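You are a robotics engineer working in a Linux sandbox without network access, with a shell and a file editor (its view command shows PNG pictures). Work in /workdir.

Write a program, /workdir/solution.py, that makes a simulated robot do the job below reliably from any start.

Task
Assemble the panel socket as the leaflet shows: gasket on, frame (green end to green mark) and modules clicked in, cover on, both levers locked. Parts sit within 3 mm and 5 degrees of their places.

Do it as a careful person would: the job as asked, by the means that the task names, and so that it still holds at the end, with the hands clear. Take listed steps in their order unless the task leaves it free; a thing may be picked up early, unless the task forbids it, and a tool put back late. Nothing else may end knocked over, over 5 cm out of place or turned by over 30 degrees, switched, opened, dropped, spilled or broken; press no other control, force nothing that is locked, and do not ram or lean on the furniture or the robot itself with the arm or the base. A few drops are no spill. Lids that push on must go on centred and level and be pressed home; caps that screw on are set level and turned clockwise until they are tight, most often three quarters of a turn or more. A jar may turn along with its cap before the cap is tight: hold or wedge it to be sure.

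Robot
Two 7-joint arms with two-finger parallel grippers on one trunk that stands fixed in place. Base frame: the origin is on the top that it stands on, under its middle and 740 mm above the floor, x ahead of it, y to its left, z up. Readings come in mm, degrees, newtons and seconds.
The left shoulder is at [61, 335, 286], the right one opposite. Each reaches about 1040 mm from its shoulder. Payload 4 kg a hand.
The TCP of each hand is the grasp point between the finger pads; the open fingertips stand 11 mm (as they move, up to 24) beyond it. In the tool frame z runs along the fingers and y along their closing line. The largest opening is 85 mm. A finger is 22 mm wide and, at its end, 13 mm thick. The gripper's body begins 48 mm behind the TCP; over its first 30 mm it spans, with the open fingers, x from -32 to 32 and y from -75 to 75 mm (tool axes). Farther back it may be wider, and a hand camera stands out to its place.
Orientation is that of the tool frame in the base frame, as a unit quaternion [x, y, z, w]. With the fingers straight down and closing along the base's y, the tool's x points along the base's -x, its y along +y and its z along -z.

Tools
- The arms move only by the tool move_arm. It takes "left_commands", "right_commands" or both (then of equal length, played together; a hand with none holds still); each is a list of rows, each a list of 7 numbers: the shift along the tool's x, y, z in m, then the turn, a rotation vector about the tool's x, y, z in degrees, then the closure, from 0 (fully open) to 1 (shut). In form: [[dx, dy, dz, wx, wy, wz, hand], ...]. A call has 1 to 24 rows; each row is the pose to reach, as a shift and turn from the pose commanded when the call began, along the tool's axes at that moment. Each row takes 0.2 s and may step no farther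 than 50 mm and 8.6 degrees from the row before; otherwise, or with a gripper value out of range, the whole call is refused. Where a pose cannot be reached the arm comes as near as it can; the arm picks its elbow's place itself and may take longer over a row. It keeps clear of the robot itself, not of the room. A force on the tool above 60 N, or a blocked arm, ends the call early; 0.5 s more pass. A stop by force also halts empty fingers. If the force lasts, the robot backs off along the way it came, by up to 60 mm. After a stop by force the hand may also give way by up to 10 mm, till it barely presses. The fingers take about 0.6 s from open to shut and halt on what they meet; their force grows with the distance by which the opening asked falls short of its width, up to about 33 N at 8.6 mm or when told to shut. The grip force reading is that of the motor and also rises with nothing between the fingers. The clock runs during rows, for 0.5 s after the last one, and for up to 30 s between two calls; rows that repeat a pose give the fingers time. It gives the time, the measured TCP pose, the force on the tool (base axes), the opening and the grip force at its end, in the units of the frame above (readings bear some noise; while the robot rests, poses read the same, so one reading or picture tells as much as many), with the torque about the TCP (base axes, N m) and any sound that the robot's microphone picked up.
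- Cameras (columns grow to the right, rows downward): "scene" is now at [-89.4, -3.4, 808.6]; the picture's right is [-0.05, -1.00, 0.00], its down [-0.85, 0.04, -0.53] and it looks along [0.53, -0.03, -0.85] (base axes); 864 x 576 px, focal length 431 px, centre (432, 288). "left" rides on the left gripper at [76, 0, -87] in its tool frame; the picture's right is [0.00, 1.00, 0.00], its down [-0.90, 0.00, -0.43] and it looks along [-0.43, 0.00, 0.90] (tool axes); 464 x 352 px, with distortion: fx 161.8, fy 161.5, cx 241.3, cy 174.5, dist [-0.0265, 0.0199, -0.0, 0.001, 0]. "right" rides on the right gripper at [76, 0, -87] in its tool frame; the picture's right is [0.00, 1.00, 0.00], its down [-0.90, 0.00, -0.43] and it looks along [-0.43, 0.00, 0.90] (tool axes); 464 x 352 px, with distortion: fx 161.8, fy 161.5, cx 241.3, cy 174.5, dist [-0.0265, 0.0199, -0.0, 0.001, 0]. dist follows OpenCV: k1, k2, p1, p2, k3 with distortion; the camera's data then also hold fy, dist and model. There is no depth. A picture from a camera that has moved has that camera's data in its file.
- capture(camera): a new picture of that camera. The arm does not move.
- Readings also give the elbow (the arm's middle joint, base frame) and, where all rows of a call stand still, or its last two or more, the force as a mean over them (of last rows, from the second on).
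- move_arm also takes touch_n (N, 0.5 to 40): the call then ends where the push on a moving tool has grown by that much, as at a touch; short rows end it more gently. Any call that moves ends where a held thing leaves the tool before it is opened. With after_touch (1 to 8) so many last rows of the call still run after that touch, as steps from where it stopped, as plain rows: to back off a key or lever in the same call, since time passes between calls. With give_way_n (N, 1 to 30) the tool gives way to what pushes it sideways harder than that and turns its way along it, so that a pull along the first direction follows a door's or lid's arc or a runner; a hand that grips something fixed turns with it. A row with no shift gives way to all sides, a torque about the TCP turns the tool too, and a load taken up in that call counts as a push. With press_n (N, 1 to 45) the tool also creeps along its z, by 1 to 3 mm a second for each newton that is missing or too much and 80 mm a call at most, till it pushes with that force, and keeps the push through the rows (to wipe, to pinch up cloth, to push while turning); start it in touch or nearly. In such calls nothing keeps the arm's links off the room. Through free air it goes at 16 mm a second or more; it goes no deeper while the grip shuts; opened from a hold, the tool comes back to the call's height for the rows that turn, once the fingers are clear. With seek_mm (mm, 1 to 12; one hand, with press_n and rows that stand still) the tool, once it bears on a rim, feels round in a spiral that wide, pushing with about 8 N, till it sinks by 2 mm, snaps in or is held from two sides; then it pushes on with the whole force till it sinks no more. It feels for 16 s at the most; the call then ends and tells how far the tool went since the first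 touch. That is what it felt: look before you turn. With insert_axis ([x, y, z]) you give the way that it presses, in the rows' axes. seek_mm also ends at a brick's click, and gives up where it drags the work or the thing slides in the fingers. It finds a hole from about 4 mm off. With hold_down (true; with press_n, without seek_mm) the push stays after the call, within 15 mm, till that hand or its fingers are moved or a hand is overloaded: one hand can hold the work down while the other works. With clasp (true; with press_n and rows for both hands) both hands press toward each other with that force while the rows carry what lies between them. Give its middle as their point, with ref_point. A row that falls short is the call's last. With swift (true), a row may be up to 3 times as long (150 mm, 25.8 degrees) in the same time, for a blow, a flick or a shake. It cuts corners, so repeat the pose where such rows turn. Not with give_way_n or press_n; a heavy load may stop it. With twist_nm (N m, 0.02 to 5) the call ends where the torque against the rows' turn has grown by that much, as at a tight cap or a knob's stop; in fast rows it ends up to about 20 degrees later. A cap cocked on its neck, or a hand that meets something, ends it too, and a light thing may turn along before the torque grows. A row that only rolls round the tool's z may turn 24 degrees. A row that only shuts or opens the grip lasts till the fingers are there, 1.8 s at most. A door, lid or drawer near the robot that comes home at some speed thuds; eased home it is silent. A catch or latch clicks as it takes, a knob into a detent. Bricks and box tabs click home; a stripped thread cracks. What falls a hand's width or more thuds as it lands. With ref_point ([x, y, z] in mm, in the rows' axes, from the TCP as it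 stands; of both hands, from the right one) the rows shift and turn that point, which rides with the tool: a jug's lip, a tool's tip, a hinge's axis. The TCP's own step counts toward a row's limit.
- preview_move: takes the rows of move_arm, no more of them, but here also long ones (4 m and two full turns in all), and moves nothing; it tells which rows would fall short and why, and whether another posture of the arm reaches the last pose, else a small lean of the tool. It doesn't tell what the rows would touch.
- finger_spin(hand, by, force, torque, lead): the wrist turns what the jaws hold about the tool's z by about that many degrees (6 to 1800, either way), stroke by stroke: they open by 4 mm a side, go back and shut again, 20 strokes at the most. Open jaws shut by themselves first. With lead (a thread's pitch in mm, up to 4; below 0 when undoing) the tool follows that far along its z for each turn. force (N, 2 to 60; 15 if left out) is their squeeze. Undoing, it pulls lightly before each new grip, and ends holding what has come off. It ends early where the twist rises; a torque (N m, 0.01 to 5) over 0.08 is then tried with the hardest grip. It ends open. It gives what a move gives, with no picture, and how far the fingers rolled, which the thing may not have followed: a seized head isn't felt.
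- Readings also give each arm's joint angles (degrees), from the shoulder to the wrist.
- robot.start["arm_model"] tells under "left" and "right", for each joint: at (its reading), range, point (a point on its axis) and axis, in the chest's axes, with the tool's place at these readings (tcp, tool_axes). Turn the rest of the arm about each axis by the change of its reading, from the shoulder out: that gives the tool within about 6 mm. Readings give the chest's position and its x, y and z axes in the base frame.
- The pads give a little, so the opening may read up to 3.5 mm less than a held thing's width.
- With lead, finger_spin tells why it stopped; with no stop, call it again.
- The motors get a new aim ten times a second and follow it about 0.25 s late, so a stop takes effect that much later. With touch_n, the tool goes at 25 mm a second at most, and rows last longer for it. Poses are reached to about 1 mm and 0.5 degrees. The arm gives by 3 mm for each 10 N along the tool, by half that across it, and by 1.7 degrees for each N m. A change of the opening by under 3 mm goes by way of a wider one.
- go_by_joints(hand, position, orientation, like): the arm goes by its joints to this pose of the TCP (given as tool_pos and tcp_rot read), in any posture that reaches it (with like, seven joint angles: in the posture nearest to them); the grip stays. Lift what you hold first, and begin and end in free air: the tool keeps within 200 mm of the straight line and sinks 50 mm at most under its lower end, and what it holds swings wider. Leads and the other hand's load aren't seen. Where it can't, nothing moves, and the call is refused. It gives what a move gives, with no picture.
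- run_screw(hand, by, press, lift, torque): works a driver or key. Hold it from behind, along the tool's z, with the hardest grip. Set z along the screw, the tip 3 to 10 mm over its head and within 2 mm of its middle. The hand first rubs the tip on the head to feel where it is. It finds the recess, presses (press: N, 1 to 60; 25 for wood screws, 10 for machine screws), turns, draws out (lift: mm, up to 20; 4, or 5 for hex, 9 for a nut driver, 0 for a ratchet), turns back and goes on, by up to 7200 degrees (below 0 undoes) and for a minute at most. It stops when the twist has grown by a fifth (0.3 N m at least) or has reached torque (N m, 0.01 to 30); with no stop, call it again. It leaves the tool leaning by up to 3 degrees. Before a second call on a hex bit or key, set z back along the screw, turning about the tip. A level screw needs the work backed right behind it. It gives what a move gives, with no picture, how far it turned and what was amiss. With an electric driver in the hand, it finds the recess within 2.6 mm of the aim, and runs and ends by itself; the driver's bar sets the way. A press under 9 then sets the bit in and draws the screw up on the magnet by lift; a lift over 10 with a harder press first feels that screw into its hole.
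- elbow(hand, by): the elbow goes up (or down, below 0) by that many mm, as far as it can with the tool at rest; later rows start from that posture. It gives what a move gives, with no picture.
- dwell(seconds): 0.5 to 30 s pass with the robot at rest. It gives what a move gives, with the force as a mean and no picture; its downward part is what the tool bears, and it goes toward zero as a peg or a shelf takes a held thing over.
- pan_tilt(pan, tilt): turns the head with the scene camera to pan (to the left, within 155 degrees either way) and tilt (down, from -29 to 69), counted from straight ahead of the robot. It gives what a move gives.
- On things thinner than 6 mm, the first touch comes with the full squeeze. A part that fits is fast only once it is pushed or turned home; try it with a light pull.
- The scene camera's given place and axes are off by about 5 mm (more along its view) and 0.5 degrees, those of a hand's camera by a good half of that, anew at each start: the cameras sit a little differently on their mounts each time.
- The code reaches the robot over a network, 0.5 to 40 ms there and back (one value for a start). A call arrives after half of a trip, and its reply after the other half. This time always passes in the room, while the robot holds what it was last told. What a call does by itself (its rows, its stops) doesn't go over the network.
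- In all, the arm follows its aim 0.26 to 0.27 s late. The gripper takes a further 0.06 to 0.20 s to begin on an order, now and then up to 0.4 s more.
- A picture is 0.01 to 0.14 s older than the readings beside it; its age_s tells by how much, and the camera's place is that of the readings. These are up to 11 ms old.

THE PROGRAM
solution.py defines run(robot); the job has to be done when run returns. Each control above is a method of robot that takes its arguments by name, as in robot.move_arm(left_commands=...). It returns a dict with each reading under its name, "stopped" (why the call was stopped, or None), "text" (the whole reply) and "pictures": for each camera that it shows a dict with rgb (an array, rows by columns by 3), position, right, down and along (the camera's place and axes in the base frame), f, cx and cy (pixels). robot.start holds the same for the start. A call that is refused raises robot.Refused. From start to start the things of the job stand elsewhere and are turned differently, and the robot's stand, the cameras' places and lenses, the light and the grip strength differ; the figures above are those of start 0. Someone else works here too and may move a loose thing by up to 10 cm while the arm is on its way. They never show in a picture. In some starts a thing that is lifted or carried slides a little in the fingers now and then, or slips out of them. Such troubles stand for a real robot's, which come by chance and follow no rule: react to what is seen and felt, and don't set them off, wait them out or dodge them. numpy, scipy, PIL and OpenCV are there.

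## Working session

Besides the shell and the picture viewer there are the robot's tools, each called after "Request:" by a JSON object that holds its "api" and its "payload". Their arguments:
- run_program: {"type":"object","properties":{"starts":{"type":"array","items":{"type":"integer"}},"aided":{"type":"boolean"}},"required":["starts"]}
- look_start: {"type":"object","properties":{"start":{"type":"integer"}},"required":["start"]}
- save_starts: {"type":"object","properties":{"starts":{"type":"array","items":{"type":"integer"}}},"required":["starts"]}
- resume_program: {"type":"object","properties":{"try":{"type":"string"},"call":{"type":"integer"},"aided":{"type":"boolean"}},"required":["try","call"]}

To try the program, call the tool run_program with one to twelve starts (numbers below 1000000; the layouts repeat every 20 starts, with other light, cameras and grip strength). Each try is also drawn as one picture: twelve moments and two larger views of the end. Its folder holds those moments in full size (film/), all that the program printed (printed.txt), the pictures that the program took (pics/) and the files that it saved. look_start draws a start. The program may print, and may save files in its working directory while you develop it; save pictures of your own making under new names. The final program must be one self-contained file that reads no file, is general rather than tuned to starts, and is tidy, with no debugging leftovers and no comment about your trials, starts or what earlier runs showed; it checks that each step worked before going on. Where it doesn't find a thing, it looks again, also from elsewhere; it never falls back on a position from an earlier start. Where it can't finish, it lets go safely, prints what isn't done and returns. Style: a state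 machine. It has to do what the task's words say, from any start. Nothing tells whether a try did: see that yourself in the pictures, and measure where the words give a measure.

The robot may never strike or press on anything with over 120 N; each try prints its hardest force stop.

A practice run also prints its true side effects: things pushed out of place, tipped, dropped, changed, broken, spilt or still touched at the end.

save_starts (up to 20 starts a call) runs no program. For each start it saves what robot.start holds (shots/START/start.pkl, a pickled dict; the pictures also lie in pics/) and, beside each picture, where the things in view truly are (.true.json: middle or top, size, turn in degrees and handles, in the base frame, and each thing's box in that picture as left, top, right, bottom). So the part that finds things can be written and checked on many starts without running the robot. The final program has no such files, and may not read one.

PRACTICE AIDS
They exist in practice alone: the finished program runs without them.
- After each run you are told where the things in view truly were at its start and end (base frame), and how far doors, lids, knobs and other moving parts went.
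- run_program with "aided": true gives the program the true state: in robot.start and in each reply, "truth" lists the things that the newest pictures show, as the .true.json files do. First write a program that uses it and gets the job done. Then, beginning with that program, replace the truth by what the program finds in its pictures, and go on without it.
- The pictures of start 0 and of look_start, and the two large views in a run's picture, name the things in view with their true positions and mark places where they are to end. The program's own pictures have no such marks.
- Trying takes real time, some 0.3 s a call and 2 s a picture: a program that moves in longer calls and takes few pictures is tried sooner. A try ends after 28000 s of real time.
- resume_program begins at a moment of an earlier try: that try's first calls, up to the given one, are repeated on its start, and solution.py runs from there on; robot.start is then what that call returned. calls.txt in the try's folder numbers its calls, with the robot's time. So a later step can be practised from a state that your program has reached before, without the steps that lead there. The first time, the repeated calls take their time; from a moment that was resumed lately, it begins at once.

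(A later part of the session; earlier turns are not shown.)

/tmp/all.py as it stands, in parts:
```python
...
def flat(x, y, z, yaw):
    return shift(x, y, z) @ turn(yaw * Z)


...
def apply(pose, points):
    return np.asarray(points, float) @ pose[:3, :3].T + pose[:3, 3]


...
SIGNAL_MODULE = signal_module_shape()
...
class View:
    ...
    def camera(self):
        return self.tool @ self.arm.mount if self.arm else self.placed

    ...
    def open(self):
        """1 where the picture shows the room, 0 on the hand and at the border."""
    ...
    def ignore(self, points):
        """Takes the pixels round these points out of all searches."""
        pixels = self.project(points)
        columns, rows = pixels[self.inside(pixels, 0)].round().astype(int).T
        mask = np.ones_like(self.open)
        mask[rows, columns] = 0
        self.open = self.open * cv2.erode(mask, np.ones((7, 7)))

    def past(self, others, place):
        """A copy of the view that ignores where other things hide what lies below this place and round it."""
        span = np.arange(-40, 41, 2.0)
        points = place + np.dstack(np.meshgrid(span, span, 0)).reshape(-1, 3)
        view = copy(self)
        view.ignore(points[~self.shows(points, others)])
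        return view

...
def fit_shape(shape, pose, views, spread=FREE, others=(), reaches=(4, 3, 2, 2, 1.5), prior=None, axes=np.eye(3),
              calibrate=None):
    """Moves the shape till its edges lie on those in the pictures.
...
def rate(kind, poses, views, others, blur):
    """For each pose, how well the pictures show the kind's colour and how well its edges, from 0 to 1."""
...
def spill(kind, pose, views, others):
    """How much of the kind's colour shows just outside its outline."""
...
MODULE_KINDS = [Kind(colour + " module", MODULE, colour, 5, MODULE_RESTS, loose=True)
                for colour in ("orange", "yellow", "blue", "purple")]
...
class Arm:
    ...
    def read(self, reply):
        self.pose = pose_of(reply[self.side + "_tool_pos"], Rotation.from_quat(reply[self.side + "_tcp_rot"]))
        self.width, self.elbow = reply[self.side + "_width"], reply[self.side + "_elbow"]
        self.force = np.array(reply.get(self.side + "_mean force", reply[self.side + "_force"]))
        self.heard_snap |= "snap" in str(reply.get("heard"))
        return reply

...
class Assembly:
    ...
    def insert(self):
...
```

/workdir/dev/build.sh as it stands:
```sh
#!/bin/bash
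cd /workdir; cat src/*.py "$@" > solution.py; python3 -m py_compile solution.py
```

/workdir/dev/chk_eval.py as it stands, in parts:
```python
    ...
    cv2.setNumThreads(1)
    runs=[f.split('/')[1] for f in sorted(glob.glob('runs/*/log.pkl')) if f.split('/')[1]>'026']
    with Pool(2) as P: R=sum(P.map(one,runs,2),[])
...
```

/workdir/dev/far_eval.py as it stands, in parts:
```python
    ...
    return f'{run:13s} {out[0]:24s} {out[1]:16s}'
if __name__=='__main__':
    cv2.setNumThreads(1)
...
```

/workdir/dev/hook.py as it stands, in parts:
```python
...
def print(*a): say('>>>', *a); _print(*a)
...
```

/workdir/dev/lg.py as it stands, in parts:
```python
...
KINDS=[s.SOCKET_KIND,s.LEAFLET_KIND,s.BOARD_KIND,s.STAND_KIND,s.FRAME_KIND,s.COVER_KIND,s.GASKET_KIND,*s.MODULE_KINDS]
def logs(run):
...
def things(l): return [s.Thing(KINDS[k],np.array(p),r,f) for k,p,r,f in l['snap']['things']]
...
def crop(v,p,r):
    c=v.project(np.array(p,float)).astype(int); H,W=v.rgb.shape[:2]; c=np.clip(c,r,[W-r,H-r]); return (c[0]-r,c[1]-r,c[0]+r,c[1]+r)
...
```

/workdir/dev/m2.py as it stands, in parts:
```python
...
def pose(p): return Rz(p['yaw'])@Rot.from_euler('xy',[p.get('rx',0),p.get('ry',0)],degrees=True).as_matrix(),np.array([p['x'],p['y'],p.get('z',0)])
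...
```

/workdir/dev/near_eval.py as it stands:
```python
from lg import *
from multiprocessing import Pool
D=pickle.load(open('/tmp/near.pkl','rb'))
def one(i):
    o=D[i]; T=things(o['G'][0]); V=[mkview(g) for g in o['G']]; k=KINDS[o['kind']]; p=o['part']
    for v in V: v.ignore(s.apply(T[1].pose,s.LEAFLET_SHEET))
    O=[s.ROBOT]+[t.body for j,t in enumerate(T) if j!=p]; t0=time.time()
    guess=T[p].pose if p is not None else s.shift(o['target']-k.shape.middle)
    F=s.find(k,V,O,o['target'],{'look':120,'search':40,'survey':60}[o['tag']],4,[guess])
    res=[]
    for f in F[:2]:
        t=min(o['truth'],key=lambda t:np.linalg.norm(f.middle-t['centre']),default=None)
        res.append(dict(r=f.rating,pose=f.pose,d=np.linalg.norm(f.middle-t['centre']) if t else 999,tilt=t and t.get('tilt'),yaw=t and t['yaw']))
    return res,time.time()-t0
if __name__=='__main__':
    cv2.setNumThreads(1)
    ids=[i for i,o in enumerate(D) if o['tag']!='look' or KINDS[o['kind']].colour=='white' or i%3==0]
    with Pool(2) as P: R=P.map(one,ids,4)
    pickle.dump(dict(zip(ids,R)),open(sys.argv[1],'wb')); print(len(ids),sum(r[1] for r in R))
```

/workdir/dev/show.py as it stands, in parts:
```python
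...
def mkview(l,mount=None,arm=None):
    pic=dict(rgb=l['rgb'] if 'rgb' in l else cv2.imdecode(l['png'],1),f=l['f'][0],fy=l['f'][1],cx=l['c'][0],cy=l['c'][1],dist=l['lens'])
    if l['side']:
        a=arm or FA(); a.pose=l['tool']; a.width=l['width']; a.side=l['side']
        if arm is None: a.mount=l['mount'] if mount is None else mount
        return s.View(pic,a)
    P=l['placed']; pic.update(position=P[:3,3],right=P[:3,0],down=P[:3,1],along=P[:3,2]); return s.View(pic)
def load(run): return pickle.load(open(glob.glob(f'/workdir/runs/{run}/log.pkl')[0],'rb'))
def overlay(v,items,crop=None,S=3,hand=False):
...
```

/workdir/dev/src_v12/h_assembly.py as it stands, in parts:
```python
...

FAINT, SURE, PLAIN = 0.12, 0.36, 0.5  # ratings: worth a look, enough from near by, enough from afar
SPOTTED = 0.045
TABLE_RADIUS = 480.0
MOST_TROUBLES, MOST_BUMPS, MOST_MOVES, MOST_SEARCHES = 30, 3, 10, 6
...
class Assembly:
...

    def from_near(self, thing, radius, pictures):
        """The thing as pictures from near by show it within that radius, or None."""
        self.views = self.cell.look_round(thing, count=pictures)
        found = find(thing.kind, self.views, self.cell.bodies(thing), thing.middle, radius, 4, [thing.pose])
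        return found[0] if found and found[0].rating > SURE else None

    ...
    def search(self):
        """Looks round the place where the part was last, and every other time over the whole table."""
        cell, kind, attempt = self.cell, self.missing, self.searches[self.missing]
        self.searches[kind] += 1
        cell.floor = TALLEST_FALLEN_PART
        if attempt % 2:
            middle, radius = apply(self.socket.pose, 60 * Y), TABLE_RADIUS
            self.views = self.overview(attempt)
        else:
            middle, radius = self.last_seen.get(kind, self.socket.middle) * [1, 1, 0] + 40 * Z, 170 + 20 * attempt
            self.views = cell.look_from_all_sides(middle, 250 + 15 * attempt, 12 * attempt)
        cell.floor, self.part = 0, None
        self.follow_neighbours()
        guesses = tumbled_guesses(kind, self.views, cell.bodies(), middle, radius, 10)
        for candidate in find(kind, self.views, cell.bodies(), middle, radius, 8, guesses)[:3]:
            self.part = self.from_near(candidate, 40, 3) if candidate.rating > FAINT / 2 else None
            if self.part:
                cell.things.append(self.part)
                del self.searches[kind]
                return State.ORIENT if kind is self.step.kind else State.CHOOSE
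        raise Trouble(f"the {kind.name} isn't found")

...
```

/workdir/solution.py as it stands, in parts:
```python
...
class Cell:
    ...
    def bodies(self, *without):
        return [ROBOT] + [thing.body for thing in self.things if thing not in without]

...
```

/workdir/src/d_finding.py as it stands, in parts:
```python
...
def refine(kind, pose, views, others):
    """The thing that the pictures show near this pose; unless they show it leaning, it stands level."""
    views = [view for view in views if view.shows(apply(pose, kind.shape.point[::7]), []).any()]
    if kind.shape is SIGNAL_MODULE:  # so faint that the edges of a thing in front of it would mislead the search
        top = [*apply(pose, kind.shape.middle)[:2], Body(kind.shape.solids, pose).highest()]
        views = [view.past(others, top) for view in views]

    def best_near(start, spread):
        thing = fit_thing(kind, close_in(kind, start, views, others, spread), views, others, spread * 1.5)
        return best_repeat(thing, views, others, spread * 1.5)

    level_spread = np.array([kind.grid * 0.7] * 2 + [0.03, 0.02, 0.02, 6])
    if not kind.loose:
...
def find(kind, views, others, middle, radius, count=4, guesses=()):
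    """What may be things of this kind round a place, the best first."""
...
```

```bash
cd /workdir && bash dev/build.sh; grep -E "survey|found|search|look blue|plan" runs/052_start159/dev.txt | cut -c1-220 | head -30; cat > dev/k4.py <<'E'
from lg import *
run=sys.argv[1]; L=logs(run)
K=s.MODULE_KINDS[2]; true=s.flat(382,113,0,147); m=np.array([382,113,17.]); tiles=[]
near=[l for l in L if l['side'] and l['tag'] in('search','look','survey') and np.linalg.norm(l['view'].camera[:3,3]-m)<205 and l['snap']['left']>=5]
print([(l['calls'],l['tag']) for l in near])
for l in near:
    V=[l['view']]; O=[s.ROBOT]+[t.body for t in things(l) if np.linalg.norm(t.middle-m)>15]
    f=s.fit_shape(K.shape,true,V,s.LEVEL/20,O,reaches=(3,2,2,1.5)); Vm=[v.past(O,m+[0,0,17]) for v in V]
    print(l['calls'],l['side'],'sup',round(f.support,2),'enc',round(f.enclosure,2),'col',s.rate(K,f.pose[None],V,O,.8)[0].round(2).tolist(),'masked',s.rate(K,f.pose[None],Vm,O,.8)[0].round(2).tolist(),'spill',round(s.spill(K,f.pose,V,O),2))
    tiles.append(overlay(V[0],[(K.shape,f.pose)],crop(V[0],m,30),S=5))
tiles=tiles[:15]
while len(tiles)%5: tiles.append(tiles[0]*0)
cv2.imwrite('/tmp/a.png',np.vstack([np.hstack(tiles[i:i+5]) for i in range(0,len(tiles),5)])[...,::-1])
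E
python3 dev/k4.py 052_start159
```

```text
[118 194s] survey soc0.50[0 0] lea0.55[132 418] sta0.64[-234   30] fra0.61[261  53] cov0.69[292 138] gas0.61[216 -20] ora0.53[-85 136] yel0.74[104 -42] pur0.51[-154  -64] whi0.62[-349   23] whi0.54[-77 189]
[148 246s]     found 0.26 t180 err[-0.1  0.4 -0. ] tilt0
[163 288s]     found 0.29 t180 err[-0.7  0.4 -0. ] tilt0
[163 288s] >>> search: the blue module isn't found
[205 346s]     found 0.24 t180 err[ 0.7  1.8 -0. ] tilt0 | 0.02 t3 err[118.3  45.8   0.8] tilt0
[218 388s]     found 0.34 t180 err[ 0.   0.5 -0. ] tilt0
[218 388s] >>> search: the blue module isn't found
[236 417s]   plan left INSERT cost1.1 g0.6 p0.0 w52.0 open68.0 d7.0 lean0 slide[0. 0. 0.]
[280 465s]   plan left INSERT cost0.2 g0.0 p0.0 w36.6 open52.6 d8.0 lean0 slide[0. 0. 0.]
[340 547s]   plan right INSERT cost0.1 g0.0 p0.0 w30.0 open46.0 d15.0 lean0 slide[0. 0. 0.]
[378 597s]   plan right INSERT cost0.5 g0.1 p0.0 w30.0 open46.0 d11.0 lean0 slide[0. 0. 0.]
[427 667s]     found 0.38 t0 err[-0.2  0.5 -0.1] tilt0
[440 708s]     found 0.37 t0 err[-0.6  0.3 -0. ] tilt0
[440 708s]    search -> ORIENT 
[440 708s]   look blue module 0.37 [-100.   11.   17.] tilt0 err[-0.6  0.3 -0. ] tilt0 3
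[444 721s]   plan left INSERT cost2.6 g1.3 p1.0 w15.0 open31.0 d11.0 lean15 slide[-5.7 -5.7  0. ]
[486 799s]   plan right INSERT cost0.5 g0.0 p0.0 w15.0 open31.0 d11.0 lean0 slide[0. 0. 0.]
[525 855s]   plan left INSERT cost0.8 g0.0 p0.0 w15.0 open31.0 d11.0 lean0 slide[0. 0. 0.]
[565 906s]   plan left INSERT cost0.7 g0.3 p0.0 w30.0 open46.0 d15.0 lean0 slide[0. 0. 0.]
[603 952s]   plan left INSERT cost0.1 g0.0 p0.0 w52.0 open68.0 d29.0 lean1 slide[0. 0. 0.]
[(105, 'survey'), (110, 'survey'), (153, 'search'), (158, 'search'), (163, 'search'), (210, 'search'), (214, 'search'), (218, 'search'), (324, 'look'), (431, 'search'), (435, 'search'), (440, 'search')]
105 left sup 0.61 enc 0.74 col [0.48] masked [0.71] spill 0.0
110 left sup 0.81 enc 0.71 col [0.48] masked [0.72] spill 0.0
153 right sup 0.58 enc 0.87 col [0.39] masked [0.56] spill 0.0
158 right sup 0.73 enc 1.0 col [0.46] masked [0.69] spill 0.0
163 right sup 0.71 enc 1.0 col [0.46] masked [0.61] spill 0.0
210 left sup 0.76 enc 1.0 col [0.46] masked [0.69] spill 0.0
214 left sup 0.65 enc 1.0 col [0.51] masked [0.76] spill 0.0
218 left sup 0.77 enc 1.0 col [0.45] masked [0.68] spill 0.0
324 left sup 0.76 enc 0.99 col [0.0] masked [0.0] spill 0.0
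431 left sup 0.79 enc 1.0 col [0.49] masked [0.73] spill 0.0
435 left sup 0.73 enc 0.85 col [0.47] masked [0.7] spill 0.0
440 left sup 0.81 enc 1.0 col [0.45] masked [0.68] spill 0.0
```

```bash
cd /workdir && cut -c1-210 runs/052_start189/dev.txt | grep -v "elbow\|press \|preview" | sed -n 8,135p
```

```text
[113 185s] survey soc0.53[0 0] lea0.49[-34 416] boa0.55[230 100] sta0.79[-235   30] fra0.70[-58 -84] cov0.76[303 187] gas0.77[230  15] ora0.77[-288  146] yel0.73[-49 116] blu0.66[-150  157] pur0.53[ 14 190] whi
[113 185s] CHOOSE gasket cpu62
[135 223s]     found 0.25 t106 err[ -3.5 115.4  -1.8] tilt0 | 0.19 t3 err[64.7 49.3 -0.3] tilt0 | 0.19 t91 err[ -0.2  -3.5 -14.4] tilt0
[149 267s]     found 0.15 t93 err[ -0.3 121.   -0.1] tilt0 | 0.02 t0 err[-25.3 137.1   0. ] tilt0 | 0.00 t0 err[ 31.7 133.4   0. ] tilt0
[162 286s]     found 0.15 t18 err[64.6 47.8  6.7] tilt0
[176 304s]     found 0.57 t0 err[ 0.1 -0.3 -0. ] tilt0 | 0.01 t0 err[-15.  -32.8   0. ] tilt0
[176 304s]    search -> CHOOSE 
[176 304s] CHOOSE gasket cpu118
[184 318s]   look gasket 0.83 [230.  15.  17.] tilt0 err[-0.4 -0.2 -0.5] tilt0 2
[186 322s]   plan right INSERT cost0.8 g0.6 p0.0 w52.0 open68.0 d7.0 lean0 slide[0. 0. 0.]
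[188 323s]     fit grasp 0.79 [ 0.2 -0.  -0. ] r[-0.   0.   0.1]
[194 332s]     in hand [-0.1 -0.   0.5] r[-0.1 -0.5 -0. ] w51.8 sup0.83/0.83 err[ 0.3 -0.3  0. ] tilt0
[199 337s]     in hand [-0.1 -0.1  0.6] r[-0.1  0.6  0.1] w51.8 sup0.83/0.83 err[ 0.  -0.3 -0.7] tilt0
[205 345s]     down to 3.9 [ 0.1  0.4 -0.3] [-0.1  0. ]
[206 346s]     down to 2.0 [ 0.5 -0.1 -0.6] [0.1 0.8]
[217 357s]     fit check 0.63 [ 0.1  0.8 -1.1] r[-0.2  0.3 -0. ]
[217 357s]     fit check 0.62 [ 0.   0.7 -1.1] r[0. 0. 0.]
[217 357s]    check -> CHOOSE err[ 0.7  0.7 -0.5] tilt0
[217 357s] CHOOSE frame cpu122
[225 364s]   look frame 0.82 [-58. -84.  11.] tilt0 err[ 1.3 -0.9 -0. ] tilt0 2
[228 372s]   plan right INSERT cost2.3 g1.0 p1.1 w36.6 open47.6 d8.0 lean0 slide[0. 0. 0.]
[230 373s]     fit grasp 0.82 [ 0.8  0.1 -0. ] r[0.  0.  0.2]
[231 376s]     move_arm  the force on the tool changed by as much as was asked; the c
[231 376s] >>> grasp: the fingers met something beside the part
[237 388s]    recover -> CHOOSE 
[237 388s] CHOOSE frame cpu127
[246 400s]   look frame 0.81 [-58. -84.  11.] tilt0 err[ 1.2 -0.9 -0. ] tilt0 2
[249 409s]   plan right INSERT cost2.6 g1.5 p0.7 w36.6 open52.6 d12.0 lean15 slide[0. 0. 0.]
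[251 410s]     fit grasp 0.73 [0.3 0.2 0. ] r[-0.  -0.  -0.1]
[257 419s]     in hand [0.4 0.  0. ] r[ 0.  -0.2 -0.1] w36.5 sup0.73/0.73 err[ 1.1 -0.5  0. ] tilt0
[261 423s]     in hand [-0.3 -0.1  0.2] r[ 0.  -1.3 -0.2] w36.5 sup0.59/0.59 err[ 0.8 -0.6 -0.3] tilt0
[266 430s]     down to 1.6 [-1.1 -1.   3.5] [-0.1 -0. ]
[267 432s]     down to 1.4 [-2.4 -2.8  7.7] [-0.   0.1]
[274 442s]     move_arm snap 
[275 443s]   pressed CHECK True
[284 451s]     fit check 0.73 [-0.3  0.1 -0.6] r[-0.3  0.1 -0.1]
[284 451s]     fit check 0.73 [-0.2  0.2 -0.6] r[-0.   0.  -0.1]
[284 451s]    check -> CHOOSE err[ 0.7 -0.3 -0. ] tilt0
[284 451s] CHOOSE orange module cpu133
[294 461s]   look orange module 0.86 [-289.  146.   17.] tilt0 err[ 0.4 -0.7 -0. ] tilt0 2
[297 466s]   plan right INSERT cost0.2 g0.0 p0.0 w30.0 open46.0 d15.0 lean0 slide[0. 0. 0.]
[299 468s]     fit grasp 0.82 [-0.1 -0.1 -0. ] r[-0.   0.   2.4]
[306 478s]     in hand [-0.8  0.   0. ] r[ 0.  -0.4 -0. ] w30.2 sup0.74/0.74 err[-0.5 -0.3 -1.4] tilt0
[311 484s]     in hand [0.1 0.  0.1] r[ 0.   0.2 -0. ] w30.2 sup0.74/0.74 err[ 0.7 -0.8 -1.2] tilt0
[316 490s]     down to 12.8 [ 1.9 -1.3  0.5] [-1.1  0.4]
[323 501s]     move_arm snap 
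[324 501s]   pressed CHOOSE True
[324 501s] CHOOSE white module cpu135
[333 510s]   look white module 0.70 [107.  81.  17.] tilt0 err[ 0.2  0.2 -0. ] tilt0 2
[336 516s]   plan right INSERT cost0.0 g0.0 p0.0 w15.0 open31.0 d11.0 lean0 slide[0. 0. 0.]
[338 517s]     fit grasp 0.81 [ 0.1  0.  -0. ] r[-0.   0.  -0.7]
[344 526s]     in hand [-1.2  0.   0. ] r[-0.   0.2 -0. ] w14.5 sup0.88/0.88 err[ 0.6 -0.6 -1.2] tilt0
[349 532s]     in hand [ 0.4  0.  -0. ] r[-0.1 -0.1  0.1] w14.5 sup0.83/0.83 err[-0.5 -0.6 -0.6] tilt1
[354 539s]     down to 16.5 [-3.6 -1.8  8.2] [-0.4 -0.5]
[355 542s]     move_arm  it sank and bears again, or is held from two sides; the comm
[355 542s]     seek to 10.7 [-2.5 -1.1  7.2] [-0.5  0.5]
[363 553s]     move_arm snap 
[364 554s]   pressed CHOOSE True
[364 554s] CHOOSE blue module cpu139
[374 564s]   look blue module 0.63 [-150.  157.   17.] tilt0 err[ 0.1 -0.5  0. ] tilt0 2
[376 568s]   plan right INSERT cost0.0 g0.0 p0.0 w15.0 open31.0 d11.0 lean0 slide[0. 0. 0.]
[378 569s]     fit grasp 0.80 [-0.1 -0.1 -0. ] r[0. 0. 1.]
[385 578s]     in hand [-0.3  0.   0. ] r[-0.  -0.5 -0. ] w14.5 sup0.80/0.80 err[-0.2 -0.2 -0.3] tilt1
[387 581s]     LOST t: 581.4 left_tool_pos: [229.0, 692.4, 379.8] left_tcp_rot: [0.976, -0.216, -0.002, 0.001] left_force: [-0.1, -0.1, -0.1] left_wrist_torque: [-0.01, -0.01, 0.01] left_width: 85.2 left_finger
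[387 581s]     move_arm thud, thud the held thing left the tool; the commanded pose is now the 
[387 581s] >>> insert: the right arm was stopped on its way
[388 582s] >>> recover: the blue module has been dropped
[395 595s]    recover -> CHOOSE 
[395 595s] CHOOSE blue module cpu142
[421 629s]     found 0.74 t90 err[ 0.1 -0.2  0.4] tilt90 | 0.03 t90 err[153.9 221.9  11.5] tilt90
[439 678s]     found 0.78 t90 err[ 0.1 -0.3  0.4] tilt90
[439 678s]    search -> ORIENT 
[439 678s]     holes [ 1.  -0.2  0. ] None
[444 685s]     holes [ 1.  -0.2  0. ] 0.014
[444 685s]     holes [0.2 1.  0. ] None
[449 692s]     holes [0.2 1.  0. ] 0.031
[449 692s]     holes [-0.2 -1.  -0. ] None
[455 702s]     holes [-0.2 -1.  -0. ] 0.033
[455 702s]     holes [-1.   0.2 -0. ] None
[460 708s]     holes [-1.   0.2 -0. ] 0.258
[460 708s]   look blue module 0.78 [-65. 220.   7.] tilt90 err[ 0.1 -0.2  0.4] tilt90 7
[462 715s]   plan left SET_DOWN cost10.9 g0.0 p0.0 w34.0 open50.0 d14.1 lean0 slide[0. 0. 0.]
[464 716s]     fit grasp 0.95 [ 0.  -0.   0.2] r[ 0.1  0.  -0. ]
[474 728s]     in hand [-0.1 -0.1  0.1] r[ 0.  -0.4 -0. ] w33.9 sup0.81/0.81 err[ 0.5  0.6 -0.2] tilt90
[479 733s]     in hand [-0.3  0.2  0.1] r[ 0.  -1.1  0. ] w33.9 sup0.85/0.85 err[ 0.1  0.5 -0.6] tilt90
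[481 737s]     move_arm  the force on the tool changed by as much as was asked; the c
[483 740s]    set_down -> LOOK 
[491 747s]     holes [0.7 0.7 0. ] None
[502 767s]     holes [0.7 0.7 0. ] 0.023
[502 767s]     holes [ 0.7 -0.7  0. ] None
[507 774s]     holes [ 0.7 -0.7  0. ] 0.02
[507 774s]     holes [-0.7  0.7 -0. ] None
[511 778s]     holes [-0.7  0.7 -0. ] 0.189
[511 778s]     holes [-0.7 -0.7 -0. ] None
[517 787s]     holes [-0.7 -0.7 -0. ] 0.023
[517 787s]   look blue module 0.86 [-126.  174.    7.] tilt90 err[-0.3  0.7  0.4] tilt90 6
[521 804s]   plan right SET_DOWN cost2.9 g1.0 p0.0 w30.0 open46.0 d14.1 lean30 slide[0. 0. 0.]
[523 805s]     fit grasp 0.72 [0.  0.2 1.1] r[ 0.1 -0.   0. ]
[529 814s]     in hand [ 0.8 -0.2  0.1] r[-0.   1.  -0.1] w29.9 sup0.65/0.65 err[-0.1  0.6 -0.7] tilt90
[535 823s]     LOST t: 823.4 left_tool_pos: [229.1, 692.8, 379.8] left_tcp_rot: [0.977, -0.215, 0.0, 0.002] left_force: [0.1, -0.2, -0.9] left_wrist_torque: [0.05, 0.01, 0.01] left_width: 85.2 left_finger_force
[535 823s]     move_arm thud the held thing left the tool; the commanded pose is now the 
[535 823s] >>> set_down: the right arm was stopped on its way
[536 824s] >>> recover: the blue module has been dropped
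[545 838s]    recover -> CHOOSE 
[545 838s] CHOOSE blue module cpu187
[565 865s]     found 0.75 t90 err[-0.3 -0.3  0.4] tilt90
[579 902s]     found 0.85 t90 err[-0.4 -0.3  0.5] tilt90
[579 902s]    search -> ORIENT 
[579 902s]     holes [ 1. -0.  0.] None
[584 908s]     holes [ 1. -0.  0.] 0.016
[584 908s]     holes [-0. -1.  0.] None
[589 914s]     holes [-0. -1.  0.] 0.19
[589 914s]     holes [ 0.  1. -0.] None
[594 919s]     holes [ 0.  1. -0.] 0.018
[594 919s]     holes [-1.  0. -0.] None
[599 927s]     holes [-1.  0. -0.] 0.024
[599 927s]   look blue module 0.85 [-366.  266.    7.] tilt90 err[-0.3 -0.3  0.4] tilt90 7
[602 937s]   plan right SET_DOWN cost2.3 g1.0 p0.0 w30.0 open46.0 d14.1 lean30 slide[0. 0. 0.]
[604 938s]     fit grasp 0.77 [ 0.  -0.   0.7] r[-0. -0.  0.]
[611 948s]     in hand [ 1.  -0.1  0.2] r[-0.1  1.3  0. ] w30.1 sup0.61/0.61 err[-0.  -0.6 -0.1] tilt90
[623 966s]     in hand [0.3 0.1 0.1] r[ 0.  -0.5 -0. ] w30.1 sup0.68/0.68 err[-0.5  0.8  0.8] tilt2
[625 970s]     move_arm  the force on the tool changed by as much as was asked; the c
[627 972s]    set_down -> LOOK 
[637 983s]   look blue module 0.70 [-276.  177.   17.] tilt0 err[ 0.1 -0.4 -0. ] tilt0 2
[639 987s]   plan right INSERT cost0.2 g0.1 p0.0 w30.0 open46.0 d11.0 lean0 slide[0. 0. 0.]
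[641 988s]     fit grasp 0.80 [ 0.4 -0.3 -0. ] r[-0.   0.   2.7]
[646 995s]     in hand [-0.4 -0.  -0. ] r[-0.  -0.3  0. ] w29.9 sup0.70/0.70 err[ 0.  -0.4 -0.4] tilt0
[650 1000s]     in hand [ 0.3 -0.2  0. ] r[-0.   0.6  0. ] w29.9 sup0.80/0.80 err[ 0.4 -0.7 -0.3] tilt0
```

```bash
cd /workdir && python3 - <<'E'
p='src/d_finding.py'; t=open(p).read()
t=t.replace('''    if kind.shape is SIGNAL_MODULE:  # so faint that the edges of a thing in front of it would mislead the search
''','''    if kind.is_module:  # small enough for another thing to hide or shade much of it
''')
open(p,'w').write(t)
E
cat > dev/fp_eval.py <<'E'
from lg import *
from multiprocessing import Pool
import itertools
def one(run):
    L=load(run); out=[]
    for key,g in itertools.groupby(L,key=lambda l:(l['tag'],l['snap']['left'])):
        G=list(g)[:2]
        if key not in(('look',9),('look',8),('check',8)) or G[0]['snap']['part'] is None: continue
        T=things(G[0]); p=T[G[0]['snap']['part']]; V=[mkview(l) for l in G]
        for v in V: v.ignore(s.apply(T[1].pose,s.LEAFLET_SHEET))
        for k in ([s.MODULE_KINDS[1]] if key[0]=='look' else s.MODULE_KINDS[2:3]):
            if not any(t.kind is k for t in T): continue
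            F=s.find(k,V,[s.ROBOT]+[t.body for t in T],p.middle,120,4)
            out.append((run,G[0]['calls'],k.colour,F[0].rating if F else 0,F[0].pose if F else None))
    return out
if __name__=='__main__':
    cv2.setNumThreads(1)
    runs=[f.split('/')[1] for f in sorted(glob.glob('runs/*/log.pkl')) if f.split('/')[1][:3] in('028','030','031','032','034','039')]
    with Pool(2) as P: R=sum(P.map(one,runs,1),[])
    pickle.dump(R,open(sys.argv[1],'wb'))
    for c in('yellow','blue'):
        r=sorted([x for x in R if x[2]==c],key=lambda x:-x[3]); print(c,len(r),' '.join(f'{x[3]:.2f}' for x in r[:14]),[(x[0],x[1]) for x in r[:4]])
E
export OMP_NUM_THREADS=1 OPENBLAS_NUM_THREADS=1; SRC=/workdir/dev/src_v11 python3 dev/fp_eval.py /tmp/fpo.pkl; python3 dev/fp_eval.py /tmp/fpn.pkl; python3 - <<'E'
import sys; sys.path.insert(0,'dev')
from lg import *
D=pickle.load(open('/tmp/near.pkl','rb')); B=pickle.load(open('/tmp/new.pkl','rb'))
print('false from near',sorted([(round(b[0][0]['r'],2),KINDS[D[i]['kind']].colour) for i,b in B.items() if b[0] and 20<b[0][0]['d'] and b[0][0]['r']<.36])[::-1][:12])
E
```

```text
yellow 101 0.41 0.34 0.33 0.29 0.29 0.29 0.28 0.28 0.27 0.27 0.26 0.26 0.25 0.25 [('031_start70', 168), ('039_start98', 135), ('034_start79', 177), ('032_start70', 154)]
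blue 37 0.06 0.06 0.05 0.05 0.05 0.05 0.04 0.04 0.04 0.03 0.03 0.03 0.03 0.03 [('039_start94', 182), ('028_start50', 354), ('034_start80', 206), ('032_start68', 382)]
yellow 101 0.41 0.35 0.34 0.33 0.31 0.29 0.29 0.29 0.29 0.28 0.28 0.28 0.27 0.26 [('031_start70', 168), ('034_start80', 126), ('039_start98', 135), ('034_start79', 177)]
blue 37 0.13 0.10 0.09 0.08 0.08 0.07 0.07 0.07 0.07 0.06 0.06 0.06 0.06 0.06 [('030_start64', 373), ('034_start80', 206), ('031_start66', 353), ('032_start72', 319)]
false from near [(0.22, 'yellow'), (0.19, 'yellow'), (0.19, 'white'), (0.18, 'yellow'), (0.18, 'yellow'), (0.17, 'yellow'), (0.17, 'yellow'), (0.17, 'orange'), (0.15, 'yellow'), (0.15, 'yellow'), (0.15, 'white'), (0.14, 'white')]
```

```bash
cd /workdir && python3 - <<'E'
p='src/h_assembly.py'; t=open(p).read()
t=t.replace('''FAINT, SURE, PLAIN = 0.12, 0.36, 0.5  # ratings: worth a look, enough from near by, enough from afar
''','''FAINT, SURE, PLAIN = 0.12, 0.36, 0.5  # ratings: worth a look, enough from near by, enough from afar
LIKELY = 0.24  # worth a grasp when the searches have found nothing better
''')
t=t.replace('''    def from_near(self, thing, radius, pictures):''','''    def from_near(self, thing, radius, pictures, least=SURE):''')
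t=t.replace('''        return found[0] if found and found[0].rating > SURE else None''','''        return found[0] if found and found[0].rating > least else None''')
t=t.replace('''        for candidate in find(kind, self.views, cell.bodies(), middle, radius, 8, guesses)[:3]:
            self.part = self.from_near(candidate, 40, 3) if''','''        least = SURE if attempt < MOST_SEARCHES - 2 else LIKELY
        for candidate in find(kind, self.views, cell.bodies(), middle, radius, 8, guesses)[:3]:
            self.part = self.from_near(candidate, 40, 3, least) if''')
open(p,'w').write(t)
E
bash dev/build.sh && cp -r src dev/src_v13 && diff solution.py runs/051_start159/solution.py; awk 'length>120' solution.py | wc -l
python3 dev/near_set.py; sed -i "s/ if o\['tag'\]!='look' or KINDS\[o\['kind'\]\].colour=='white' or i%3==0\]/]/" dev/near_eval.py
(OMP_NUM_THREADS=1 OPENBLAS_NUM_THREADS=1 nohup nice python3 dev/near_eval.py /tmp/new13.pkl > /tmp/ne.log 2>&1 &)
```

```text
913c913
<     if kind.is_module:  # small enough for another thing to hide or shade much of it
---
>     if kind.shape is SIGNAL_MODULE:  # so faint that the edges of a thing in front of it would mislead the search
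1635d1634
< LIKELY = 0.24  # worth a grasp when the searches have found nothing better
1770c1769
<     def from_near(self, thing, radius, pictures, least=SURE):
---
>     def from_near(self, thing, radius, pictures):
1774c1773
<         return found[0] if found and found[0].rating > least else None
---
>         return found[0] if found and found[0].rating > SURE else None
1825d1823
<         least = SURE if attempt < MOST_SEARCHES - 2 else LIKELY
1827c1825
<             self.part = self.from_near(candidate, 40, 3, least) if candidate.rating > FAINT / 2 else None
---
>             self.part = self.from_near(candidate, 40, 3) if candidate.rating > FAINT / 2 else None
0
595 Counter({('look', False): 283, ('look', True): 136, ('search', False): 92, ('search', True): 78, ('survey', True): 6})
```

Request:
{"api": "run_program", "payload": {"starts": [159,179,209,162,163,164,165,166]}}

```text
start 159: the program ran to its end; ended at 737 s after 500 calls; force stops 0; side effects: none; picture: runs/053_start159/film.png
truly, at the start (base frame, mm): gasket middle [626.0, 316.0, 17.0], turned 14.0 degrees; socket cover middle [568.0, 480.0, 35.0], turned -152.0 degrees; module frame middle [607.0, 399.0, 25.0], turned 14.0 degrees; orange power module middle [304.0, 213.0, 17.0], turned -51.0 degrees; white signal module middle [197.0, -55.0, 17.0], turned -59.0 degrees; blue air module middle [382.0, 113.0, 17.0], turned 147.0 degrees; white signal module middle [272.0, 256.0, 17.0], turned -159.0 degrees; purple data module middle [397.0, 22.0, 17.0], turned 172.0 degrees; yellow brake module middle [563.0, 221.0, 17.0], turned -9.0 degrees; left locking lever middle [408.0, 125.0, 52.0], turned to 45.0 degrees (shut 0.0, open 45.0); module stand middle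 [272.0, 32.0, 6.0], turned 45.0 degrees; right locking lever middle [511.0, 229.0, 52.0], turned to 45.0 degrees (shut 0.0, open 45.0); leaflet middle [287.0, 519.0, 133.0], turned 32.0 degrees; ribbed parts board middle [606.0, 399.0, 7.0], turned 14.0 degrees
truly, at the end (base frame, mm): gasket middle [460.0, 177.0, 65.0], turned 45.0 degrees; socket cover middle [459.0, 177.0, 88.0], turned -135.0 degrees; leaflet middle [287.0, 519.0, 133.0], turned 32.0 degrees
truly, parts that move: left locking lever turns from 0 (shut) to 45 (open) degrees: 45 at the start, -0 to 45 on the way, 0.1 at the end; right locking lever turns from 0 (shut) to 45 (open) degrees: 45 at the start, -0 to 45 on the way, 0 at the end
The socket is assembled.

start 179: the program ran to its end; ended at 770 s after 518 calls; force stops 0; side effects: none; picture: runs/053_start179/film.png
truly, at the start (base frame, mm): gasket middle [626.0, 316.0, 17.0], turned 14.0 degrees; socket cover middle [568.0, 480.0, 35.0], turned -152.0 degrees; module frame middle [607.0, 399.0, 25.0], turned 14.0 degrees; orange power module middle [304.0, 213.0, 17.0], turned -51.0 degrees; white signal module middle [197.0, -55.0, 17.0], turned -59.0 degrees; blue air module middle [382.0, 113.0, 17.0], turned 147.0 degrees; white signal module middle [272.0, 256.0, 17.0], turned -159.0 degrees; purple data module middle [397.0, 22.0, 17.0], turned 172.0 degrees; yellow brake module middle [563.0, 221.0, 17.0], turned -9.0 degrees; left locking lever middle [408.0, 125.0, 52.0], turned to 45.0 degrees (shut 0.0, open 45.0); leaflet middle [287.0, 519.0, 133.0], turned 32.0 degrees; module stand middle [272.0, 32.0, 6.0], turned 45.0 degrees; right locking lever middle [511.0, 229.0, 52.0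], turned to 45.0 degrees (shut 0.0, open 45.0); ribbed parts board middle [606.0, 399.0, 7.0], turned 14.0 degrees; terminal block middle [569.0, 869.0, 13.0], turned 40.0 degrees; bench bin middle [537.0, 905.0, 43.0], turned 45.0 degrees
truly, at the end (base frame, mm): gasket middle [460.0, 177.0, 65.0], turned 45.0 degrees; socket cover middle [460.0, 177.0, 88.0], turned -135.0 degrees; leaflet middle [287.0, 519.0, 133.0], turned 32.0 degrees
truly, parts that move: left locking lever turns from 0 (shut) to 45 (open) degrees: 45 at the start, -0 to 45 on the way, -0 at the end; right locking lever turns from 0 (shut) to 45 (open) degrees: 45 at the start, -0 to 45 on the way, -0 at the end
The socket is assembled.

start 209: the program ran to its end; ended at 894 s after 592 calls; force stops 0; side effects: none; picture: runs/053_start209/film.png
truly, at the start (base frame, mm): gasket middle [287.0, 188.0, 17.0], turned 135.0 degrees; socket cover middle [113.0, 116.0, 30.0], turned 147.0 degrees; module frame middle [559.0, 55.0, 11.0], turned 134.0 degrees; orange power module middle [560.0, -271.0, 17.0], turned -132.0 degrees; white signal module middle [525.0, -31.0, 17.0], turned -12.0 degrees; blue air module middle [455.0, -181.0, 17.0], turned -64.0 degrees; white signal module middle [326.0, 54.0, 17.0], turned -113.0 degrees; purple data module middle [316.0, -89.0, 17.0], turned 100.0 degrees; yellow brake module middle [412.0, -82.0, 17.0], turned 88.0 degrees; left locking lever middle [511.0, -17.0, 52.0], turned to 45.0 degrees (shut 0.0, open 45.0); module stand middle [605.0, -152.0, 6.0], turned 135.0 degrees; right locking lever middle [408.0, 87.0, 52.0], turned to 45.0 degrees (shut 0.0, open 45.0); leaflet middle [228.0, -247.0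, 133.0], turned 131.0 degrees; ribbed parts board middle [227.0, 128.0, 7.0], turned 135.0 degrees
truly, at the end (base frame, mm): gasket middle [459.0, 35.0, 65.0], turned 135.0 degrees; socket cover middle [460.0, 35.0, 88.0], turned 135.0 degrees; module frame middle [459.0, 36.0, 75.0], turned 135.0 degrees; blue air module middle [466.0, 29.0, 84.0], turned -45.0 degrees; white signal module middle [478.0, 17.0, 84.0], turned 135.0 degrees; yellow brake module middle [428.0, 66.0, 84.0], turned 134.0 degrees; connector hood middle [494.0, -719.0, 28.0], turned 140.0 degrees
truly, parts that move: left locking lever turns from 0 (shut) to 45 (open) degrees: 45 at the start, -0 to 45 on the way, -0 at the end; right locking lever turns from 0 (shut) to 45 (open) degrees: 45 at the start, -0 to 45 on the way, -0 at the end
grasp: the frame didn't come free
The socket is assembled.

start 162: the program ran to its end; ended at 674 s after 444 calls; force stops 0; side effects: none; picture: runs/053_start162/film.png
truly, at the start (base frame, mm): gasket middle [261.0, 237.0, 17.0], turned 143.0 degrees; socket cover middle [117.0, 159.0, 30.0], turned 7.0 degrees; module frame middle [401.0, 245.0, 11.0], turned -70.0 degrees; orange power module middle [650.0, 3.0, 17.0], turned -169.0 degrees; white signal module middle [400.0, -37.0, 17.0], turned -158.0 degrees; blue air module middle [484.0, -169.0, 17.0], turned 34.0 degrees; white signal module middle [372.0, 12.0, 17.0], turned -116.0 degrees; purple data module middle [579.0, 48.0, 17.0], turned -56.0 degrees; yellow brake module middle [733.0, -88.0, 17.0], turned -41.0 degrees; right locking lever middle [408.0, 87.0, 52.0], turned to 45.0 degrees (shut 0.0, open 45.0); left locking lever middle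 [511.0, -16.0, 52.0], turned to 45.0 degrees (shut 0.0, open 45.0); leaflet middle [272.0, -271.0, 133.0], turned 143.0 degrees; ribbed parts board middle [210.0, 169.0, 7.0], turned 143.0 degrees; module stand middle [605.0, -152.0, 6.0], turned 135.0 degrees
truly, at the end (base frame, mm): gasket middle [460.0, 35.0, 65.0], turned 135.0 degrees; socket cover middle [459.0, 35.0, 88.0], turned 135.0 degrees; module frame middle [459.0, 36.0, 75.0], turned 135.0 degrees; orange power module middle [491.0, 4.0, 84.0], turned 135.0 degrees; white signal module middle [453.0, 42.0, 84.0], turned -45.0 degrees; blue air module middle [466.0, 29.0, 84.0], turned -45.0 degrees; white signal module middle [478.0, 17.0, 84.0], turned -45.0 degrees; purple data module middle [441.0, 54.0, 84.0], turned -45.0 degrees; yellow brake module middle [429.0, 67.0, 84.0], turned -45.0 degrees; connector hood middle [494.0, -719.0, 28.0], turned 140.0 degrees
truly, parts that move: right locking lever turns from 0 (shut) to 45 (open) degrees: 45 at the start, -0 to 45 on the way, 0 at the end; left locking lever turns from 0 (shut) to 45 (open) degrees: 45 at the start, -0 to 45 on the way, 0 at the end
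The socket is assembled.

start 163: the program ran to its end; ended at 840 s after 564 calls; force stops 0; side effects: none; picture: runs/053_start163/film.png
truly, at the start (base frame, mm): gasket middle [340.0, 247.0, 17.0], turned 119.0 degrees; socket cover middle [128.0, 241.0, 23.0], turned 22.0 degrees; module frame middle [419.0, -64.0, 18.0], turned 89.0 degrees; orange power module middle [473.0, -132.0, 17.0], turned 114.0 degrees; white signal module middle [566.0, -1.0, 7.0], turned 118.0 degrees; blue air module middle [575.0, 65.0, 17.0], turned -129.0 degrees; white signal module middle [538.0, 93.0, 17.0], turned -29.0 degrees; purple data module middle [453.0, -188.0, 17.0], turned -120.0 degrees; yellow brake module middle [522.0, -239.0, 17.0], turned -154.0 degrees; left locking lever middle [511.0, -17.0, 52.0], turned to 45.0 degrees (shut 0.0, open 45.0); leaflet middle [259.0, -216.0, 133.0], turned 144.0 degrees; module stand middle [605.0, -152.0, 6.0], turned 135.0 degrees; right locking lever middle [408.0, 87.0, 52.0], turned to 45.0 degrees (shut 0.0, open 45.0); ribbed parts board middle [266.0, 205.0, 7.0], turned 119.0 degrees
truly, at the end (base frame, mm): gasket middle [459.0, 35.0, 65.0], turned 135.0 degrees; socket cover middle [460.0, 35.0, 88.0], turned 135.0 degrees; module frame middle [459.0, 36.0, 75.0], turned 135.0 degrees; orange power module middle [491.0, 4.0, 84.0], turned 135.0 degrees; white signal module middle [453.0, 42.0, 84.0], turned 135.0 degrees; blue air module middle [466.0, 29.0, 84.0], turned -45.0 degrees; white signal module middle [478.0, 17.0, 84.0], turned -45.0 degrees; connector hood middle [494.0, -719.0, 28.0], turned 140.0 degrees
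truly, parts that move: left locking lever turns from 0 (shut) to 45 (open) degrees: 45 at the start, -0 to 45 on the way, 0 at the end; right locking lever turns from 0 (shut) to 45 (open) degrees: 45 at the start, -0 to 45 on the way, -0 at the end
The socket is assembled.

start 164: the program ran to its end; ended at 844 s after 535 calls; force stops 0; side effects: none; picture: runs/053_start164/film.png
truly, at the start (base frame, mm): gasket middle [214.0, 196.0, 17.0], turned 139.0 degrees; socket cover middle [70.0, 162.0, 24.0], turned 62.0 degrees; module frame middle [331.0, 259.0, 11.0], turned -45.0 degrees; orange power module middle [449.0, 80.0, 17.0], turned 44.0 degrees; white signal module middle [375.0, -66.0, 17.0], turned -51.0 degrees; blue air module middle [321.0, -95.0, 17.0], turned 65.0 degrees; white signal module middle [640.0, -72.0, 17.0], turned -20.0 degrees; purple data module middle [422.0, -96.0, 17.0], turned 43.0 degrees; yellow brake module middle [518.0, -276.0, 17.0], turned 143.0 degrees; leaflet middle [269.0, -262.0, 133.0], turned 128.0 degrees; right locking lever middle [337.0, 87.0, 52.0], turned to 45.0 degrees (shut 0.0, open 45.0); left locking lever middle [441.0, -17.0, 52.0], turned to 45.0 degrees (shut 0.0, open 45.0); module stand middle [534.0, -152.0, 6.0], turned 135.0 degrees
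truly, at the end (base frame, mm): gasket middle [389.0, 36.0, 65.0], turned 135.0 degrees; socket cover middle [389.0, 35.0, 88.0], turned 135.0 degrees; module frame middle [388.0, 36.0, 75.0], turned 135.0 degrees; orange power module middle [420.0, 4.0, 84.0], turned 135.0 degrees; white signal module middle [383.0, 42.0, 84.0], turned -45.0 degrees; blue air module middle [395.0, 29.0, 84.0], turned 134.0 degrees; white signal module middle [408.0, 17.0, 84.0], turned -45.0 degrees; purple data module middle [370.0, 54.0, 84.0], turned -45.0 degrees; yellow brake module middle [358.0, 66.0, 84.0], turned 135.0 degrees; connector hood middle [424.0, -719.0, 28.0], turned 140.0 degrees; bench bin middle [467.0, -693.0, 43.0], turned 135.0 degrees; connector hood middle [497.0, -654.0, 28.0], turned 130.0 degrees
truly, parts that move: right locking lever turns from 0 (shut) to 45 (open) degrees: 45 at the start, -0 to 45 on the way, -0 at the end; left locking lever turns from 0 (shut) to 45 (open) degrees: 45 at the start, -0 to 45 on the way, 0 at the end
insert: the left arm was stopped on its way
recover: the purple module has been dropped
The socket is assembled.

start 165: the program ran to its end; ended at 733 s after 496 calls; force stops 0; side effects: none; picture: runs/053_start165/film.png
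truly, at the start (base frame, mm): gasket middle [374.0, 171.0, 17.0], turned 134.0 degrees; socket cover middle [259.0, 146.0, 31.0], turned 113.0 degrees; module frame middle [366.0, -103.0, 11.0], turned -98.0 degrees; orange power module middle [595.0, -151.0, 17.0], turned -172.0 degrees; white signal module middle [632.0, -118.0, 17.0], turned 179.0 degrees; blue air module middle [535.0, -207.0, 17.0], turned 105.0 degrees; white signal module middle [575.0, -315.0, 17.0], turned -117.0 degrees; purple data module middle [666.0, -17.0, 17.0], turned -103.0 degrees; yellow brake module middle [480.0, -298.0, 17.0], turned 166.0 degrees; leaflet middle [321.0, -328.0, 133.0], turned 133.0 degrees; right locking lever middle [478.0, 16.0, 52.0], turned to 45.0 degrees (shut 0.0, open 45.0); ribbed parts board middle [313.0, 112.0, 7.0], turned 134.0 degrees; left locking lever middle [582.0, -87.0, 52.0], turned to 45.0 degrees (shut 0.0, open 45.0)
truly, at the end (base frame, mm): gasket middle [530.0, -35.0, 65.0], turned -45.0 degrees; socket cover middle [530.0, -36.0, 88.0], turned -45.0 degrees; module frame middle [529.0, -34.0, 75.0], turned 135.0 degrees; orange power module middle [561.0, -66.0, 84.0], turned -45.0 degrees; blue air module middle [537.0, -42.0, 84.0], turned 135.0 degrees; white signal module middle [524.0, -29.0, 84.0], turned 135.0 degrees; purple data module middle [512.0, -17.0, 84.0], turned -45.0 degrees; yellow brake module middle [499.0, -4.0, 84.0], turned 135.0 degrees
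truly, parts that move: right locking lever turns from 0 (shut) to 45 (open) degrees: 45 at the start, -0 to 45 on the way, -0 at the end; left locking lever turns from 0 (shut) to 45 (open) degrees: 45 at the start, -0 to 45 on the way, -0 at the end
The socket is assembled.

start 166: the program ran to its end; ended at 911 s after 560 calls; force stops 0; side effects: none; picture: runs/053_start166/film.png
truly, at the start (base frame, mm): gasket middle [326.0, 190.0, 17.0], turned 129.0 degrees; socket cover middle [241.0, 35.0, 31.0], turned -85.0 degrees; module frame middle [351.0, -54.0, 11.0], turned -50.0 degrees; orange power module middle [698.0, -237.0, 17.0], turned -146.0 degrees; white signal module middle [629.0, -27.0, 17.0], turned 70.0 degrees; blue air module middle [486.0, 128.0, 17.0], turned -173.0 degrees; white signal module middle [602.0, -288.0, 17.0], turned -102.0 degrees; purple data module middle [562.0, 86.0, 17.0], turned 180.0 degrees; yellow brake module middle [463.0, -94.0, 17.0], turned 83.0 degrees; leaflet middle [269.0, -264.0, 133.0], turned 135.0 degrees; right locking lever middle [408.0, 87.0, 52.0], turned to 45.0 degrees (shut 0.0, open 45.0); module stand middle [605.0, -152.0, 6.0], turned 135.0 degrees; left locking lever middle [511.0, -17.0, 52.0], turned to 45.0 degrees (shut 0.0, open 45.0); ribbed parts board middle [261.0, 136.0, 7.0], turned 129.0 degrees
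truly, at the end (base frame, mm): gasket middle [460.0, 35.0, 65.0], turned 135.0 degrees; socket cover middle [460.0, 35.0, 88.0], turned -45.0 degrees; module frame middle [459.0, 36.0, 75.0], turned 135.0 degrees; orange power module middle [491.0, 4.0, 84.0], turned -45.0 degrees; blue air module middle [466.0, 29.0, 84.0], turned -45.0 degrees; white signal module middle [478.0, 17.0, 84.0], turned -45.0 degrees; purple data module middle [441.0, 54.0, 84.0], turned 135.0 degrees; yellow brake module middle [429.0, 66.0, 84.0], turned 135.0 degrees; connector hood middle [494.0, -719.0, 28.0], turned 140.0 degrees
truly, parts that move: right locking lever turns from 0 (shut) to 45 (open) degrees: 45 at the start, -0 to 45 on the way, 0 at the end; left locking lever turns from 0 (shut) to 45 (open) degrees: 45 at the start, -0 to 45 on the way, -0 at the end
search: the white module isn't found
The socket is assembled.
```

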